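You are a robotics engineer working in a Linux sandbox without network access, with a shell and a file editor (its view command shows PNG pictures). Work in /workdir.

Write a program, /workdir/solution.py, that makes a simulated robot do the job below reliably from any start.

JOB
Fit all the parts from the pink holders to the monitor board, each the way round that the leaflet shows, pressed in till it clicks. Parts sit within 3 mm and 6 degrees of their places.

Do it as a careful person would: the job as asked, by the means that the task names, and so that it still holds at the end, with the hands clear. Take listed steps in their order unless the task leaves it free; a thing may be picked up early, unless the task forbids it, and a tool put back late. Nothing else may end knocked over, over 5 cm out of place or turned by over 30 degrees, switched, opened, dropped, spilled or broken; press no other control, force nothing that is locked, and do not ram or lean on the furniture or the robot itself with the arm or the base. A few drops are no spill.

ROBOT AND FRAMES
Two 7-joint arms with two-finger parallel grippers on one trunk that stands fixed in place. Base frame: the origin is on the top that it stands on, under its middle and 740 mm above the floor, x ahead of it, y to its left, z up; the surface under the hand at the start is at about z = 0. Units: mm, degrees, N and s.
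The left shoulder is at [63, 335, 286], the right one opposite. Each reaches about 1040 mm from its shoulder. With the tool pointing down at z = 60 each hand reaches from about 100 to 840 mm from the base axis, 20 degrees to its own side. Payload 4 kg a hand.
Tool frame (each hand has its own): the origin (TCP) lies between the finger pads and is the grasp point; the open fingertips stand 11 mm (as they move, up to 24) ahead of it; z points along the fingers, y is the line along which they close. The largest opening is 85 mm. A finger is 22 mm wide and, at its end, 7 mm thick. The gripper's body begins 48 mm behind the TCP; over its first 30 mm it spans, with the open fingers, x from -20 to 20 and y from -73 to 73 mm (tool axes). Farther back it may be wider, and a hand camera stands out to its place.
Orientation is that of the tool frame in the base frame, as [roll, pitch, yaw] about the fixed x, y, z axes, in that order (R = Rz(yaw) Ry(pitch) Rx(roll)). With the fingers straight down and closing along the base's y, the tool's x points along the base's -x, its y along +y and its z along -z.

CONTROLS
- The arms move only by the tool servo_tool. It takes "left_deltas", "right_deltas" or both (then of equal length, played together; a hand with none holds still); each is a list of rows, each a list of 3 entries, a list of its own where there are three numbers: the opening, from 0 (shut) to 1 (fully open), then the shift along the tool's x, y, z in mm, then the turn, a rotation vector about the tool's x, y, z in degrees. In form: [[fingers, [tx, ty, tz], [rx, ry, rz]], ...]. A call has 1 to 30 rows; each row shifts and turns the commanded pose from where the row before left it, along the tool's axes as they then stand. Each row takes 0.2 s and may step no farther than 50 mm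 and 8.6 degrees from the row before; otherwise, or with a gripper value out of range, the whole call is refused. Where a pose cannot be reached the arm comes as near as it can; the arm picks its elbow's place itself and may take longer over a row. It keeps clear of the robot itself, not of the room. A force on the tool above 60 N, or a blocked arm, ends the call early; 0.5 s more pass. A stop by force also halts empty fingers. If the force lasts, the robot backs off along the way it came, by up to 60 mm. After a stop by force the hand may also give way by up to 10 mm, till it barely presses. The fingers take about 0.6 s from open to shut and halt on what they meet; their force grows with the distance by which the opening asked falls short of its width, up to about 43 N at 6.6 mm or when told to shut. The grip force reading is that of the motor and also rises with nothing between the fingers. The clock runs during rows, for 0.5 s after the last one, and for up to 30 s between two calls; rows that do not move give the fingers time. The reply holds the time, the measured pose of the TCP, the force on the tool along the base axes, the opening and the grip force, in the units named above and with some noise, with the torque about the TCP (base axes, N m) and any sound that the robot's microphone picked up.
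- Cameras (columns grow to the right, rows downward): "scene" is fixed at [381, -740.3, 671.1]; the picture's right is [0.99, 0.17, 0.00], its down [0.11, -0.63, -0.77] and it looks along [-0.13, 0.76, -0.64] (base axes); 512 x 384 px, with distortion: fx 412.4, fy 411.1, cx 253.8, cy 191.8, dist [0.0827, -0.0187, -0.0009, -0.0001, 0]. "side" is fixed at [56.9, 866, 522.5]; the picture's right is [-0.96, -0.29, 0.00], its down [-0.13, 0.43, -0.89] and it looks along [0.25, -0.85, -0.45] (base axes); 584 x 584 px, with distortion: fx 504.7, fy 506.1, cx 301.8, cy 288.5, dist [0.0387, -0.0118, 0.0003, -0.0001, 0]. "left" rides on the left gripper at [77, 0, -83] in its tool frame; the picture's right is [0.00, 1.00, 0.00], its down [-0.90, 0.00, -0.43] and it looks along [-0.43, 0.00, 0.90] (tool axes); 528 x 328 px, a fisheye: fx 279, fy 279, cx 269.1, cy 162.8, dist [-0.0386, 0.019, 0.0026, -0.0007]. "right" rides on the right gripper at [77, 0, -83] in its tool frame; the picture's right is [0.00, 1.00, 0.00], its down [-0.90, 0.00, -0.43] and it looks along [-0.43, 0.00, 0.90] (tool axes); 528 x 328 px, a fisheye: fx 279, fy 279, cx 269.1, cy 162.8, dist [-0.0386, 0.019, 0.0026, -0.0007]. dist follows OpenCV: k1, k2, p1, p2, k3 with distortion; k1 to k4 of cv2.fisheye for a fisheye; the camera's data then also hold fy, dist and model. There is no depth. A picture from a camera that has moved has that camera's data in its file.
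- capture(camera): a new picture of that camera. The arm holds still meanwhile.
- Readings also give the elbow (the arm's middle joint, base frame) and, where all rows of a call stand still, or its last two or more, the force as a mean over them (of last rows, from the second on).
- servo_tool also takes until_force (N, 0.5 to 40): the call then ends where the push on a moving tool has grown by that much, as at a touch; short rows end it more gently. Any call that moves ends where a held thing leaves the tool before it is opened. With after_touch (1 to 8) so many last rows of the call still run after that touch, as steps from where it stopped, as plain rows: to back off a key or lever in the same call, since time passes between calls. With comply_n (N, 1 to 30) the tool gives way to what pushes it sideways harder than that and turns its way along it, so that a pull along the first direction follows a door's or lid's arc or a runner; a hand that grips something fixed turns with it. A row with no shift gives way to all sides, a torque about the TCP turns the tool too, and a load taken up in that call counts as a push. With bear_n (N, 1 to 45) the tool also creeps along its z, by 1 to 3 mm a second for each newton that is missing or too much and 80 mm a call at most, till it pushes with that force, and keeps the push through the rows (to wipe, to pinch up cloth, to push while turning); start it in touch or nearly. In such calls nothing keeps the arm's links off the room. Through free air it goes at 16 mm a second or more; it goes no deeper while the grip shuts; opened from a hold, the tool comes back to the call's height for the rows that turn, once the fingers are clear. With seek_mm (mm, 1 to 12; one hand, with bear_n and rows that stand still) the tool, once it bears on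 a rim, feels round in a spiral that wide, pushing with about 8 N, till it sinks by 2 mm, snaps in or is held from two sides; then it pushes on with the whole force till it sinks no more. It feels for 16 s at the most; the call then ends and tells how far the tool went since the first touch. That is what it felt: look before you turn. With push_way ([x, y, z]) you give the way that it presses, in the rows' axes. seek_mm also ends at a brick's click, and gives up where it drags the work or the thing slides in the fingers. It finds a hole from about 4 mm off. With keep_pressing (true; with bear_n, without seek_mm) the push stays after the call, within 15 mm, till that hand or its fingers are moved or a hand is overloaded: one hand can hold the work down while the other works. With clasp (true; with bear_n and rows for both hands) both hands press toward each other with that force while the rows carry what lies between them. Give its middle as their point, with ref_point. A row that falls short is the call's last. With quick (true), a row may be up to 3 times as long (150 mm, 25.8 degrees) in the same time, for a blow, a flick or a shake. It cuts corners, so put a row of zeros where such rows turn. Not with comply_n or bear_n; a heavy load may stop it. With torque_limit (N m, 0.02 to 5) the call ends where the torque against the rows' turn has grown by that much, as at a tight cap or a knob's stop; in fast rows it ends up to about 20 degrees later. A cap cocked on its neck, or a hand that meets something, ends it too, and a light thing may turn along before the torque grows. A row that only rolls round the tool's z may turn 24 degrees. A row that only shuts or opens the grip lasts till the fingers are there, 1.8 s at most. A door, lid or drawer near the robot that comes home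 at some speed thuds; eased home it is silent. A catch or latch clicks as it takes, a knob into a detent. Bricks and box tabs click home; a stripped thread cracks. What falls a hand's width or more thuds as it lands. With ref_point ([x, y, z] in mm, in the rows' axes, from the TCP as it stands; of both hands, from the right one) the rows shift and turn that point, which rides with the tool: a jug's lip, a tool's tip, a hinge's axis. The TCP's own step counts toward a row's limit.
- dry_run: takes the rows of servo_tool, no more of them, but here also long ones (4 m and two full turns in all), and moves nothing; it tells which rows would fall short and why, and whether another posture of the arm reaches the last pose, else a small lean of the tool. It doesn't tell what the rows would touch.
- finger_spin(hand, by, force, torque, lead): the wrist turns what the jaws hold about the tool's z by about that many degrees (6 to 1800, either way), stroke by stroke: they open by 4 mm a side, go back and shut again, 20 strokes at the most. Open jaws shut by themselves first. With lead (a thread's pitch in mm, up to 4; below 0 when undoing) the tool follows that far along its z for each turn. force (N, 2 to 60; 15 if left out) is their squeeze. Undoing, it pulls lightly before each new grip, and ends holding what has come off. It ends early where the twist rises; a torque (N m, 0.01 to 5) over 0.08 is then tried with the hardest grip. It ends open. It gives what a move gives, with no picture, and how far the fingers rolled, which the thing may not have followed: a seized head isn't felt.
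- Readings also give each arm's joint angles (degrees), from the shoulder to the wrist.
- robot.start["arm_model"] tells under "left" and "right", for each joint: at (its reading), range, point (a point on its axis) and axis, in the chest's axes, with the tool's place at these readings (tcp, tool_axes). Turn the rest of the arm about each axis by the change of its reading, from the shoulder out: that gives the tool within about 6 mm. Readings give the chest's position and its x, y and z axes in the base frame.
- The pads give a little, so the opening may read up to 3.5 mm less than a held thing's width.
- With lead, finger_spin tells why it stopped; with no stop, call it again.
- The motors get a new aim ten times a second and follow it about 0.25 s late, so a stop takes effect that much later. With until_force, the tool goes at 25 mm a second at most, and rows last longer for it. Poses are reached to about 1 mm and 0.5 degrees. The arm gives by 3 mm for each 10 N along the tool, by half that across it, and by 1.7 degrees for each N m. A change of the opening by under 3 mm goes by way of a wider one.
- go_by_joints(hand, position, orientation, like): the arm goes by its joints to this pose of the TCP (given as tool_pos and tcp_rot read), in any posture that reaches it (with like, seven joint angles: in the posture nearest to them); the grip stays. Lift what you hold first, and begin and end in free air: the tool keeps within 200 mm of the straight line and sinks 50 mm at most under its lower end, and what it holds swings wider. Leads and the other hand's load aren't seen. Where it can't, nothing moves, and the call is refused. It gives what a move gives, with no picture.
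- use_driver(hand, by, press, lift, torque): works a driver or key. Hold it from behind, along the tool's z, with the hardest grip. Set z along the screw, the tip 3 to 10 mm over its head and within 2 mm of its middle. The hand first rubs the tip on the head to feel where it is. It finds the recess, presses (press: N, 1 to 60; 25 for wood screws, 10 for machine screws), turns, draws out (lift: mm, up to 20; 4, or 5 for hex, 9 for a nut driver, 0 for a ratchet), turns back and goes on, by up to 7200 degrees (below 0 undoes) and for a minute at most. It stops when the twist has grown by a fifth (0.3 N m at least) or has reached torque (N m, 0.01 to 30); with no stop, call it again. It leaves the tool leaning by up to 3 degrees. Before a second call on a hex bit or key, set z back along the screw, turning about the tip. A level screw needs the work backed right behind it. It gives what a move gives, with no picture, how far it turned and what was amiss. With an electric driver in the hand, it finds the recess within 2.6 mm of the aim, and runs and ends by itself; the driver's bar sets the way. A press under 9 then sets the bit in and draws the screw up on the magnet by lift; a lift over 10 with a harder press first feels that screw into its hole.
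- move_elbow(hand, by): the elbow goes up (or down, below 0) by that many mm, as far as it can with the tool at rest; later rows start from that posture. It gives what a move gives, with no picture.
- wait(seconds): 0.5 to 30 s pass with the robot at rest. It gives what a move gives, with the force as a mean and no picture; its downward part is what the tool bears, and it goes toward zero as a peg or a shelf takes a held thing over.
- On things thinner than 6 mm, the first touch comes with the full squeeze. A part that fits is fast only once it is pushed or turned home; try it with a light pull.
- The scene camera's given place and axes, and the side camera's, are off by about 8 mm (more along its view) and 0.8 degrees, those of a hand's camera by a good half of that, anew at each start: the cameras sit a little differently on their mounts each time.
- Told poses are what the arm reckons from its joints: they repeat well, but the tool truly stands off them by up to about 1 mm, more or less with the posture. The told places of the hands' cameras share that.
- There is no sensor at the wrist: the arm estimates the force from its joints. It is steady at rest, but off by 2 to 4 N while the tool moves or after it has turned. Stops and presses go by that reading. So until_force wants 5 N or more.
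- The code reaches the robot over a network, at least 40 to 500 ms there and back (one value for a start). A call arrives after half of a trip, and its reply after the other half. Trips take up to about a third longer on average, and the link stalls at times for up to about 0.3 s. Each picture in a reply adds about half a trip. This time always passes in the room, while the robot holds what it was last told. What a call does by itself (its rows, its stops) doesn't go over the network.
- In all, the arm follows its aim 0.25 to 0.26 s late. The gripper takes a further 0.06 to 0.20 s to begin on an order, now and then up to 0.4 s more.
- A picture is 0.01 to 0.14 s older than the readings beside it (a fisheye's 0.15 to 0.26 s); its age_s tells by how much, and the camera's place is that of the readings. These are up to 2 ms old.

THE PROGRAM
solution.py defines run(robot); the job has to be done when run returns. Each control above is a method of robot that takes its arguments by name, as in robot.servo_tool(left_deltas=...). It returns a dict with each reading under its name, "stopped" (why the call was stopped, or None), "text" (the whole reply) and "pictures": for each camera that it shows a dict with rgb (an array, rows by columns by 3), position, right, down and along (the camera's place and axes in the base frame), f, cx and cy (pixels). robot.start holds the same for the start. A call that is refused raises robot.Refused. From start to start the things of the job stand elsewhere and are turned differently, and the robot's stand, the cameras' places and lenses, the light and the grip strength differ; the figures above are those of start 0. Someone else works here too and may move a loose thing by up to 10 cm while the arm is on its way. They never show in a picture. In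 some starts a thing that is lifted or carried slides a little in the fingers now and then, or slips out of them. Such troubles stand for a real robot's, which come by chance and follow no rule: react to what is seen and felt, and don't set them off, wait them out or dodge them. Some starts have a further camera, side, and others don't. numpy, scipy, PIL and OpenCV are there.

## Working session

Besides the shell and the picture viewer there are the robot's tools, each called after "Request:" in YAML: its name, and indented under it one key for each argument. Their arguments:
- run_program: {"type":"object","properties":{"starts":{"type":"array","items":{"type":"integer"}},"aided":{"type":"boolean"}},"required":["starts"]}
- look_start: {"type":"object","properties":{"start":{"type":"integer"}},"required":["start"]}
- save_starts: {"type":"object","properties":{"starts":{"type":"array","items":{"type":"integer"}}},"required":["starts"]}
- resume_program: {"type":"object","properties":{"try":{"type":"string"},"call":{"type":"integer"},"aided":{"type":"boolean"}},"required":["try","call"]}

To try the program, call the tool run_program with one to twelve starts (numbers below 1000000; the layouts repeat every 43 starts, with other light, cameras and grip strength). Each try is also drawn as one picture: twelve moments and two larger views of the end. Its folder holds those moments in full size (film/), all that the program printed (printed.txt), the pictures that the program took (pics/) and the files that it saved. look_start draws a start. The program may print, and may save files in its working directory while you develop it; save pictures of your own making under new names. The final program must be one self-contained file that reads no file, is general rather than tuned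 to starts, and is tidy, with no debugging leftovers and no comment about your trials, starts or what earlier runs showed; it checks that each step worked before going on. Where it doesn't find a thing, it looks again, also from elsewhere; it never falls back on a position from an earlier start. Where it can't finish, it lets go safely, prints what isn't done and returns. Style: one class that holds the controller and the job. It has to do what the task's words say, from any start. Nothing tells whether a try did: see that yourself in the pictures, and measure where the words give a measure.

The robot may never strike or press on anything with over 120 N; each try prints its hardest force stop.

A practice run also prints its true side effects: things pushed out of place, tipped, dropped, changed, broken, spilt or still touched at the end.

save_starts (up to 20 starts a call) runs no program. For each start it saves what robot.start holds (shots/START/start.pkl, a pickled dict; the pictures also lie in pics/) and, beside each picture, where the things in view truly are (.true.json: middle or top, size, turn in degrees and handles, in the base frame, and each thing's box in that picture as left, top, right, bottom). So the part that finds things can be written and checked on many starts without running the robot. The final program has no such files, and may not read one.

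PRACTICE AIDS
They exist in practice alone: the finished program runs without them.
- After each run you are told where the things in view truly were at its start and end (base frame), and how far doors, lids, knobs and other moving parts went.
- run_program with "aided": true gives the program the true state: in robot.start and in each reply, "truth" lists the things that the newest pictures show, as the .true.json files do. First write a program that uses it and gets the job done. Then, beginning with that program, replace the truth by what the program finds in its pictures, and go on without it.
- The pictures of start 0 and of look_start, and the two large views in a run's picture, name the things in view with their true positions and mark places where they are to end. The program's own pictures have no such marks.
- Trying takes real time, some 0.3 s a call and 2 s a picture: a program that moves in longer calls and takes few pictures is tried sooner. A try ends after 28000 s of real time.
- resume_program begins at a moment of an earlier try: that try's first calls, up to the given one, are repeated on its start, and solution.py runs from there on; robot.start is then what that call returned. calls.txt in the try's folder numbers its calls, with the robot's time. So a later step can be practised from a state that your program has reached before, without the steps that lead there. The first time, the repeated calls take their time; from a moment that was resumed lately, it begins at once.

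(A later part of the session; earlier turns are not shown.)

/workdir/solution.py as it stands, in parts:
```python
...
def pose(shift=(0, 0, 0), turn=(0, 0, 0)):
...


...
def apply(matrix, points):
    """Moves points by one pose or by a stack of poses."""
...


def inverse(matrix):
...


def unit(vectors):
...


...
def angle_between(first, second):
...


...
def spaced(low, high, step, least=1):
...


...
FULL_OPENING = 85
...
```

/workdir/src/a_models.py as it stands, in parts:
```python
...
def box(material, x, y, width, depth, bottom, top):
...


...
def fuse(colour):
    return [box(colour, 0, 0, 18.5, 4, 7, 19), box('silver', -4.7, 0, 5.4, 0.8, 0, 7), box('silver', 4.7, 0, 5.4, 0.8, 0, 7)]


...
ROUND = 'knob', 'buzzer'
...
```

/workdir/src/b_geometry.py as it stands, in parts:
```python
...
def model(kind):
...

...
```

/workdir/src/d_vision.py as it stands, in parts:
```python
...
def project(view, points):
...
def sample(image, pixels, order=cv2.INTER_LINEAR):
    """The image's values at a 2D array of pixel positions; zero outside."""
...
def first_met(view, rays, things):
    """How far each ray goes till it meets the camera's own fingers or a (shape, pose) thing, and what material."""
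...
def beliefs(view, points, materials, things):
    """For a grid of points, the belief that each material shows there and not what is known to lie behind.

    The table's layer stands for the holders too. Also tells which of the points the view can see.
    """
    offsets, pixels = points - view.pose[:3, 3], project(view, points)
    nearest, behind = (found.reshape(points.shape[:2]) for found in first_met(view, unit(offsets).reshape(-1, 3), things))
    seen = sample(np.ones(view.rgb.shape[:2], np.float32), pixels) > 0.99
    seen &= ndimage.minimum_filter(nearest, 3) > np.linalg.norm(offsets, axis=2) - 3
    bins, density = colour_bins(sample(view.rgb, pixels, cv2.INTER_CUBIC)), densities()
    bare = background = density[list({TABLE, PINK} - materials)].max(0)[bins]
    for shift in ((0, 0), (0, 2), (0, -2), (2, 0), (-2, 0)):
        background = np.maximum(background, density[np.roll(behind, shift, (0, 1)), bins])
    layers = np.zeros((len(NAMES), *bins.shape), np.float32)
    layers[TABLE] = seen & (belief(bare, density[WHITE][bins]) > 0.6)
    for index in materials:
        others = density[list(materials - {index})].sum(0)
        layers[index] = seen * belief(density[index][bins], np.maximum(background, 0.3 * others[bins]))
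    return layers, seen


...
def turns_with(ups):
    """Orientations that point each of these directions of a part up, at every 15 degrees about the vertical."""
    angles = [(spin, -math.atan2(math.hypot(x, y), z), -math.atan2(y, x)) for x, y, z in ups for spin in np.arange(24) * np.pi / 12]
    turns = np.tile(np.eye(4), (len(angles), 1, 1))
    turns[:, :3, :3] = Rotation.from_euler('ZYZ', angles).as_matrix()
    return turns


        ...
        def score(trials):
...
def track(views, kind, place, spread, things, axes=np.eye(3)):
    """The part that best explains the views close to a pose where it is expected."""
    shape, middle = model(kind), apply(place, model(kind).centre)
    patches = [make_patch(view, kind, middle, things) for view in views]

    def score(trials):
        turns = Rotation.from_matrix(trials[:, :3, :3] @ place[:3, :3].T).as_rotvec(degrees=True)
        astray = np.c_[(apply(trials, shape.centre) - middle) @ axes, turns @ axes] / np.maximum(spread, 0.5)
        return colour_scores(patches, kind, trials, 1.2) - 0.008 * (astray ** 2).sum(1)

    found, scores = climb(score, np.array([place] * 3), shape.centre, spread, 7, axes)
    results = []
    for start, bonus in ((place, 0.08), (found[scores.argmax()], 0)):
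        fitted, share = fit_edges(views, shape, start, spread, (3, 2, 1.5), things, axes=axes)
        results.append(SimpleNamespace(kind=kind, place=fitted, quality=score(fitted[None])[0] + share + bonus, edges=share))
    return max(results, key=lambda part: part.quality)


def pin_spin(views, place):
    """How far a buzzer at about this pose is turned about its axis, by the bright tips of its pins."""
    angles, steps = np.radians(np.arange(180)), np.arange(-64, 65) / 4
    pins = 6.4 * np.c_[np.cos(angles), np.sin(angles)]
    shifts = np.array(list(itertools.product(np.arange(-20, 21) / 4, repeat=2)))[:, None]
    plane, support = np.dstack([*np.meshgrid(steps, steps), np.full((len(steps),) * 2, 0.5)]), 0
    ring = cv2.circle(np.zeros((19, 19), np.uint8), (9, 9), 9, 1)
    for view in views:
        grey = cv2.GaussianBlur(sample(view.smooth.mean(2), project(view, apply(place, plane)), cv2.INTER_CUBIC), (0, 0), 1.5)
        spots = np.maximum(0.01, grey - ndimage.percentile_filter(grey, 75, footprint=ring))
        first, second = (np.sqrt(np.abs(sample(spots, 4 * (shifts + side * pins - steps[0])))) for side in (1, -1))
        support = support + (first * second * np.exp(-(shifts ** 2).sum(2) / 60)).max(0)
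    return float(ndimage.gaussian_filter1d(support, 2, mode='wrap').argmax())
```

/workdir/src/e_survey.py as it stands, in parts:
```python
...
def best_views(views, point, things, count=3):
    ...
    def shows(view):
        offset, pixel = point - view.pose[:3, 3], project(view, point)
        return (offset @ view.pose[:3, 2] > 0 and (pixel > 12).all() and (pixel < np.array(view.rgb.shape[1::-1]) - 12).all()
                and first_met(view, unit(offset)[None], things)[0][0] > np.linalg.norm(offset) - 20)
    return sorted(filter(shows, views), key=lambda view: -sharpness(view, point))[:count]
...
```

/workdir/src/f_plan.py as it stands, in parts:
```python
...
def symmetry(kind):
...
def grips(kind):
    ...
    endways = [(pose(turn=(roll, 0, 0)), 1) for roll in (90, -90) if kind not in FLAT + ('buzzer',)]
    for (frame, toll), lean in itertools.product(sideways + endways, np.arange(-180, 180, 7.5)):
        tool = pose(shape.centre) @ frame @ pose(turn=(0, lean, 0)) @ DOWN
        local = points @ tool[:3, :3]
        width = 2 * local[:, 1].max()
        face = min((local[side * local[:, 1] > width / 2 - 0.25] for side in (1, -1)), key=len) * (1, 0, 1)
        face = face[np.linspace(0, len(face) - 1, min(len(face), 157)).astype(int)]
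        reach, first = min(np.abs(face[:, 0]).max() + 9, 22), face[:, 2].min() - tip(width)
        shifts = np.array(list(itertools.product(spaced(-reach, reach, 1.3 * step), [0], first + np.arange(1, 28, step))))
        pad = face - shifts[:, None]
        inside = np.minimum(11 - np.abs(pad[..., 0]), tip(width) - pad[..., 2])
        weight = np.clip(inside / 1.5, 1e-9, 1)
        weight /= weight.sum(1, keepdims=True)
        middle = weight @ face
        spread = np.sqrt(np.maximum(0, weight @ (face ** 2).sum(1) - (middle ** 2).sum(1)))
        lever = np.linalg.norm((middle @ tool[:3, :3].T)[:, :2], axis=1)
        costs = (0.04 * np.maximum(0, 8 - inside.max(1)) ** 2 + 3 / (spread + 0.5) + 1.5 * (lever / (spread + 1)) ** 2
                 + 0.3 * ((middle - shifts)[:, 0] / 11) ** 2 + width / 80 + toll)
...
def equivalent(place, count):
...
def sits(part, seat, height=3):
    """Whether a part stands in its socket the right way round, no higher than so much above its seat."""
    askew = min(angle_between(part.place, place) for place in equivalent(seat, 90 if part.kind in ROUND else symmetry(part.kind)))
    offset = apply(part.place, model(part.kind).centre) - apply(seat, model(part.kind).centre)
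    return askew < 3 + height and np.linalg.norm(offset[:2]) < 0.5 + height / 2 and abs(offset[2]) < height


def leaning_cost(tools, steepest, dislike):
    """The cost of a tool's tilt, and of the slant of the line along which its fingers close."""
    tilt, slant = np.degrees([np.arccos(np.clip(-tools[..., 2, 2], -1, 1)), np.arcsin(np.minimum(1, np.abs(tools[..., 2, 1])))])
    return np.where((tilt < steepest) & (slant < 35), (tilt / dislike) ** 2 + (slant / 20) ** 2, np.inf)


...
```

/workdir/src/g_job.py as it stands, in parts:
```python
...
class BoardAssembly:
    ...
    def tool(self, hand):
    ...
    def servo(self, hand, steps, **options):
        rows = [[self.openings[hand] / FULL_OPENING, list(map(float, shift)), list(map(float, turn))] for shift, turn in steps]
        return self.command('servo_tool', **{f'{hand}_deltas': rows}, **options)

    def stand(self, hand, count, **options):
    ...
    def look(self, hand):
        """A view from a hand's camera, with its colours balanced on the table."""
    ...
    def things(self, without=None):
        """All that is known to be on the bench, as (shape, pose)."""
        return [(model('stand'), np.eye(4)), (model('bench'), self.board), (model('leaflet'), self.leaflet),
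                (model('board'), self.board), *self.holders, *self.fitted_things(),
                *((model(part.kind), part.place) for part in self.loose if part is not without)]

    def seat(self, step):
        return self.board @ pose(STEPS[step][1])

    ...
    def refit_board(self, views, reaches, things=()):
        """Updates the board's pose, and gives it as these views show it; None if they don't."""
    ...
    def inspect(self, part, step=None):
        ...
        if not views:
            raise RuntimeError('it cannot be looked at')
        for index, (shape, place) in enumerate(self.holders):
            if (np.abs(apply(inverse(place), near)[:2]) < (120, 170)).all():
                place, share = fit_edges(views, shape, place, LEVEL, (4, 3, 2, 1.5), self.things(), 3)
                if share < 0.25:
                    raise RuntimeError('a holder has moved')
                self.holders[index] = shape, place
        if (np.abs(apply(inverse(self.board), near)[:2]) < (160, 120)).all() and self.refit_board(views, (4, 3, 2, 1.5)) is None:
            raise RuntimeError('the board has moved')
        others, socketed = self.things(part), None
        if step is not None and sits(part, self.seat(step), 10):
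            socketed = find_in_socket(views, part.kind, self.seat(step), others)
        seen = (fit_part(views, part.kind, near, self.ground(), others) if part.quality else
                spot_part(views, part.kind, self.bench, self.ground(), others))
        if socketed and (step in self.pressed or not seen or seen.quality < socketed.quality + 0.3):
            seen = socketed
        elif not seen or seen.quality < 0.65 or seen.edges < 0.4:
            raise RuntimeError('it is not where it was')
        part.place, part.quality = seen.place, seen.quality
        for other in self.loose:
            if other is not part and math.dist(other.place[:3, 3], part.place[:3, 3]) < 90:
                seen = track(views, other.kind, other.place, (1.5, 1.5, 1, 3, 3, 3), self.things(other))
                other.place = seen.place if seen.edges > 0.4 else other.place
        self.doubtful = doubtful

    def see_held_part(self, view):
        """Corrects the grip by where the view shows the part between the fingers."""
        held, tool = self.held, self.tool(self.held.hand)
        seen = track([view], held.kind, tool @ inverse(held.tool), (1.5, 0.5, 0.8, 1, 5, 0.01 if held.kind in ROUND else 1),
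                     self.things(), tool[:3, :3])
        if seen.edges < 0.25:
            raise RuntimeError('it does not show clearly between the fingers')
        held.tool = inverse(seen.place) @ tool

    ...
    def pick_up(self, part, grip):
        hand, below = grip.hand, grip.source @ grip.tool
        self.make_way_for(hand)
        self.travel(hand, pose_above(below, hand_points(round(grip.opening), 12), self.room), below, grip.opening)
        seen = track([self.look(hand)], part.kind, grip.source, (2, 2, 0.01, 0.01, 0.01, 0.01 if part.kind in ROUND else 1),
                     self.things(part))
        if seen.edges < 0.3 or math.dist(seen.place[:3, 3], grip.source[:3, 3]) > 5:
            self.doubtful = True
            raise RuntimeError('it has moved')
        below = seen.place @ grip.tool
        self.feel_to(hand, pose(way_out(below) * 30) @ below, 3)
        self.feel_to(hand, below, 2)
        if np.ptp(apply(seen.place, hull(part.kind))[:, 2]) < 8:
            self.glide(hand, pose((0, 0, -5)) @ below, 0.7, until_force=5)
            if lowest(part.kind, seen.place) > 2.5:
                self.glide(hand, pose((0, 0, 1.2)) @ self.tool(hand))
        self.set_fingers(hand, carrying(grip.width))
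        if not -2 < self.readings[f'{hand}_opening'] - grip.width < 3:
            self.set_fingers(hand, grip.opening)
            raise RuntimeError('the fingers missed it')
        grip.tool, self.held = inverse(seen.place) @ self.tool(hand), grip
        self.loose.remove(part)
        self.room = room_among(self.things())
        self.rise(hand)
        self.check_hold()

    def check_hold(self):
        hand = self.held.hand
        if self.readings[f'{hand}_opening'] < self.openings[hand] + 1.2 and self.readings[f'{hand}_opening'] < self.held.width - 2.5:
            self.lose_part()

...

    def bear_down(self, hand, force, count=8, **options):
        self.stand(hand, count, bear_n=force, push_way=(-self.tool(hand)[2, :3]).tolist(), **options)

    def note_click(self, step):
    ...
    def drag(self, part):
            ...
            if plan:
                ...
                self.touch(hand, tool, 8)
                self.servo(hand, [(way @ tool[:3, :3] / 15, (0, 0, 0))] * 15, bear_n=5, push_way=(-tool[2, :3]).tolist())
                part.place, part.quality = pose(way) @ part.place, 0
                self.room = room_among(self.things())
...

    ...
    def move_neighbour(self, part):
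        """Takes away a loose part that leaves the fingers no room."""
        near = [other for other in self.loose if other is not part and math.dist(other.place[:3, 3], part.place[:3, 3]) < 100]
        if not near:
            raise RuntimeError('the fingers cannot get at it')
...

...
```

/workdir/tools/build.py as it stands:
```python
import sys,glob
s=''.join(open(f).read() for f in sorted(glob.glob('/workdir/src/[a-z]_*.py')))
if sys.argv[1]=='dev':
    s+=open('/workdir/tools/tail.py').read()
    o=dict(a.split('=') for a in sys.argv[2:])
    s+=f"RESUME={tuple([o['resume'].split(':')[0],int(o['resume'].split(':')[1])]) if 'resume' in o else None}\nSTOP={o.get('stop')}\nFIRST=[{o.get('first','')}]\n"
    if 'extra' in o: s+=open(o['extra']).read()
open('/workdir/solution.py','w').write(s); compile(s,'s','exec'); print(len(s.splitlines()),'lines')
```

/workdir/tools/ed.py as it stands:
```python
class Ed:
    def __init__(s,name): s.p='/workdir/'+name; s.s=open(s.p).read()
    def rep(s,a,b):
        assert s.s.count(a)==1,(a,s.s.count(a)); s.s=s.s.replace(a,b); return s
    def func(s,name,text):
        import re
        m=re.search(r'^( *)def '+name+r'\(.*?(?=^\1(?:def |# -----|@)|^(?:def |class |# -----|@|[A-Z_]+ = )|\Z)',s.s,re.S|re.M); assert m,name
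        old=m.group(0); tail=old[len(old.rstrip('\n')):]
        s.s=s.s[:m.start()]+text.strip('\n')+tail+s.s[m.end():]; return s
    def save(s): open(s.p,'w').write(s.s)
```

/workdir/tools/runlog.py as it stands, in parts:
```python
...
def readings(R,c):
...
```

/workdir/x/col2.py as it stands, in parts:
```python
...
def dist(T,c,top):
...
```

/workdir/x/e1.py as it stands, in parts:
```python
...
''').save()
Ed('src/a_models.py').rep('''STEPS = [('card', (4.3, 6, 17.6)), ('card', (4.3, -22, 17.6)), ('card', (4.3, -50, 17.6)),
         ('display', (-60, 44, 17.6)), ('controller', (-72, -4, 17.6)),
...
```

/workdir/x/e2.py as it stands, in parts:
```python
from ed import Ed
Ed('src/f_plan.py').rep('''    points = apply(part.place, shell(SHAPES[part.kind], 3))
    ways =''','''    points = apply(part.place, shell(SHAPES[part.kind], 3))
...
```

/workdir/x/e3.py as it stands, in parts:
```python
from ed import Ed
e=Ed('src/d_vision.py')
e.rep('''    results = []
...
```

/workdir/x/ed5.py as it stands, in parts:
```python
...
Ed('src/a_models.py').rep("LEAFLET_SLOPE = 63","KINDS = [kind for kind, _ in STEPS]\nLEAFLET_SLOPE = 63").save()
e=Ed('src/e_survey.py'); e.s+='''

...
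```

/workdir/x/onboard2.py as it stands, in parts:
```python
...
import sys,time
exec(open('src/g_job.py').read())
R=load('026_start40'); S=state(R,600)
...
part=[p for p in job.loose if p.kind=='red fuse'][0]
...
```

```bash
cd /workdir && cat > x/e4.py <<'EOF'
from ed import Ed
Ed('src/a_models.py').rep('''    return [box(colour, 0, 0, 18.5, 4, 7, 19), box('silver', -4.7, 0, 5.4, 0.8, 0, 7), box('silver', 4.7, 0, 5.4, 0.8, 0, 7)]''',
'''    return [box(colour, 0, 0, 18.5, 4, 7, 19)] + [box('silver', x, 0, 5.4, 0.8, 0, 7) for x in (-4.7, 4.7)]''').save()
e=Ed('src/d_vision.py')
e.rep('''    nearest, behind = (found.reshape(points.shape[:2]) for found in first_met(view, unit(offsets).reshape(-1, 3), things))
''','''    met = first_met(view, unit(offsets).reshape(-1, 3), things)
    nearest, behind = (found.reshape(points.shape[:2]) for found in met)
''')
e.rep('''    angles = [(spin, -math.atan2(math.hypot(x, y), z), -math.atan2(y, x)) for x, y, z in ups for spin in np.arange(24) * np.pi / 12]
''','''    angles = [(spin, -math.atan2(math.hypot(x, y), z), -math.atan2(y, x))
              for x, y, z in ups for spin in np.arange(24) * np.pi / 12]
''')
e.rep('''        results.append(SimpleNamespace(kind=kind, place=fitted, quality=score(fitted[None])[0] + share + bonus, edges=share))
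''','''        quality = score(fitted[None])[0] + share + bonus
        results.append(SimpleNamespace(kind=kind, place=fitted, quality=quality, edges=share))
''')
e.rep('''        grey = cv2.GaussianBlur(sample(view.smooth.mean(2), project(view, apply(place, plane)), cv2.INTER_CUBIC), (0, 0), 1.5)
''','''        grey = sample(view.smooth.mean(2), project(view, apply(place, plane)), cv2.INTER_CUBIC)
        grey = cv2.GaussianBlur(grey, (0, 0), 1.5)
''').save()
Ed('src/e_survey.py').rep('''        return (offset @ view.pose[:3, 2] > 0 and (pixel > 12).all() and (pixel < np.array(view.rgb.shape[1::-1]) - 12).all()
                and first_met''','''        framed = (pixel > 12).all() and (pixel < np.array(view.rgb.shape[1::-1]) - 12).all()
        return (framed and offset @ view.pose[:3, 2] > 0
                and first_met''').save()
e=Ed('src/f_plan.py')
e.rep('''        shifts = np.array(list(itertools.product(spaced(-reach, reach, 1.3 * step), [0], first + np.arange(1, 28, step))))
''','''        shifts = np.array([(x, 0, first + z) for x in spaced(-reach, reach, 1.3 * step) for z in np.arange(1, 28, step)])
'''.replace('''    shifts = np.array([(x, 0, first + z) for x in spaced(-reach, reach, 1.3 * step) for z''','''    shifts = np.array([(x, 0, first + z) for x in spaced(-reach, reach, 1.3 * step)
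                           for z'''))
e.rep('''    askew = min(angle_between(part.place, place) for place in equivalent(seat, 90 if part.kind in ROUND else symmetry(part.kind)))
''','''    seats = equivalent(seat, 90 if part.kind in ROUND else symmetry(part.kind))
    askew = min(angle_between(part.place, place) for place in seats)
''')
e.rep('''    tilt, slant = np.degrees([np.arccos(np.clip(-tools[..., 2, 2], -1, 1)), np.arcsin(np.minimum(1, np.abs(tools[..., 2, 1])))])
''','''    tilt = np.degrees(np.arccos(np.clip(-tools[..., 2, 2], -1, 1)))
    slant = np.degrees(np.arcsin(np.minimum(1, np.abs(tools[..., 2, 1]))))
''').save()
e=Ed('src/g_job.py')
e.rep('''        rows = [[self.openings[hand] / FULL_OPENING, list(map(float, shift)), list(map(float, turn))] for shift, turn in steps]
''','''        fingers = self.openings[hand] / FULL_OPENING
        rows = [[fingers, list(map(float, shift)), list(map(float, turn))] for shift, turn in steps]
''')
e.rep('''        if (np.abs(apply(inverse(self.board), near)[:2]) < (160, 120)).all() and self.refit_board(views, (4, 3, 2, 1.5)) is None:
''','''        by_board = (np.abs(apply(inverse(self.board), near)[:2]) < (160, 120)).all()
        if by_board and self.refit_board(views, (4, 3, 2, 1.5)) is None:
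''')
e.rep('''        seen = track([view], held.kind, tool @ inverse(held.tool), (1.5, 0.5, 0.8, 1, 5, 0.01 if held.kind in ROUND else 1),
                     self.things(), tool[:3, :3])
''','''        spread = 1.5, 0.5, 0.8, 1, 5, 0.01 if held.kind in ROUND else 1
        seen = track([view], held.kind, tool @ inverse(held.tool), spread, self.things(), tool[:3, :3])
''')
e.rep('''        seen = track([self.look(hand)], part.kind, grip.source, (2, 2, 0.01, 0.01, 0.01, 0.01 if part.kind in ROUND else 1),
                     self.things(part))
''','''        spread = 2, 2, 0.01, 0.01, 0.01, 0.01 if part.kind in ROUND else 1
        seen = track([self.look(hand)], part.kind, grip.source, spread, self.things(part))
''')
e.rep('''        if self.readings[f'{hand}_opening'] < self.openings[hand] + 1.2 and self.readings[f'{hand}_opening'] < self.held.width - 2.5:
''','''        if self.readings[f'{hand}_opening'] < min(self.openings[hand] + 1.2, self.held.width - 2.5):
''')
e.rep('''                self.servo(hand, [(way @ tool[:3, :3] / 15, (0, 0, 0))] * 15, bear_n=5, push_way=(-tool[2, :3]).tolist())
''','''                self.servo(hand, [(way @ tool[:3, :3] / 15, (0, 0, 0))] * 15, bear_n=5, push_way=self.downward(hand))
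''')
e.rep('''    def bear_down(self, hand, force, count=8, **options):
        self.stand(hand, count, bear_n=force, push_way=(-self.tool(hand)[2, :3]).tolist(), **options)
''','''    def downward(self, hand):
        """Straight down, in a hand's tool axes."""
        return (-self.tool(hand)[2, :3]).tolist()

    def bear_down(self, hand, force, count=8, **options):
        self.stand(hand, count, bear_n=force, push_way=self.downward(hand), **options)
''')
e.rep('''        near = [other for other in self.loose if other is not part and math.dist(other.place[:3, 3], part.place[:3, 3]) < 100]
''','''        near = self.neighbours(part, 100)
''')
e.rep('''        for other in self.loose:
            if other is not part and math.dist(other.place[:3, 3], part.place[:3, 3]) < 90:
                seen = track(views, other.kind, other.place, (1.5, 1.5, 1, 3, 3, 3), self.things(other))
                other.place = seen.place if seen.edges > 0.4 else other.place
''','''        for other in self.neighbours(part, 90):
            seen = track(views, other.kind, other.place, (1.5, 1.5, 1, 3, 3, 3), self.things(other))
            other.place = seen.place if seen.edges > 0.4 else other.place
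''')
e.rep('''    def seat(self, step):''','''    def neighbours(self, part, reach):
        return [other for other in self.loose
                if other is not part and math.dist(other.place[:3, 3], part.place[:3, 3]) < reach]

    def seat(self, step):''')
e.save()
EOF
tools/py x/e4.py && python3 tools/build.py final && awk 'length>120' solution.py; grep -n "loose.remove" src/g_job.py; python3 tools/build.py dev; tools/py x/onboard2.py | head -2
```

```text
1973 lines
355:        self.loose.remove(part)
588:            self.loose.remove(part)
2072 lines
[45. -0.  0.] 2s
[45. -0.  0.] 1s
```

```bash
cd /workdir && cat > x/e5.py <<'EOF'
from ed import Ed
e=Ed('src/g_job.py')
e.s=e.s.replace('self.loose.remove(part)','self.loose = self.others(part)')
e.rep('''    def neighbours(self, part, reach):
        return [other for other in self.loose
                if other is not part and math.dist(other.place[:3, 3], part.place[:3, 3]) < reach]
''','''    def others(self, part):
        return [other for other in self.loose if other is not part]

    def neighbours(self, part, reach):
        return [other for other in self.others(part) if math.dist(other.place[:3, 3], part.place[:3, 3]) < reach]
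''')
e.rep('''                *((model(part.kind), part.place) for part in self.loose if part is not without)]''','''                *((model(part.kind), part.place) for part in self.others(without))]''')
e.save()
EOF
tools/py x/e5.py && python3 tools/build.py dev && tools/py x/onboard2.py | head -1; grep -n " in self.loose\| in parts\|\.index(" src/g_job.py | cut -c1-140
```

```text
2074 lines
[45. -0.  0.] 2s
197:        return [other for other in self.loose if other is not part]
243:        for step in sorted(self.unfitted(), key=lambda step: SPOTTING_ORDER.index(KINDS[step])):
380:        costs = costs[list(SIDES).index(self.held.hand)] + 3 * np.linalg.norm(leeway, axis=1)
582:        if self.doubtful or all(part.kind != kind for part in self.loose):
584:        parts = [part for part in self.loose if part.kind == kind]
```

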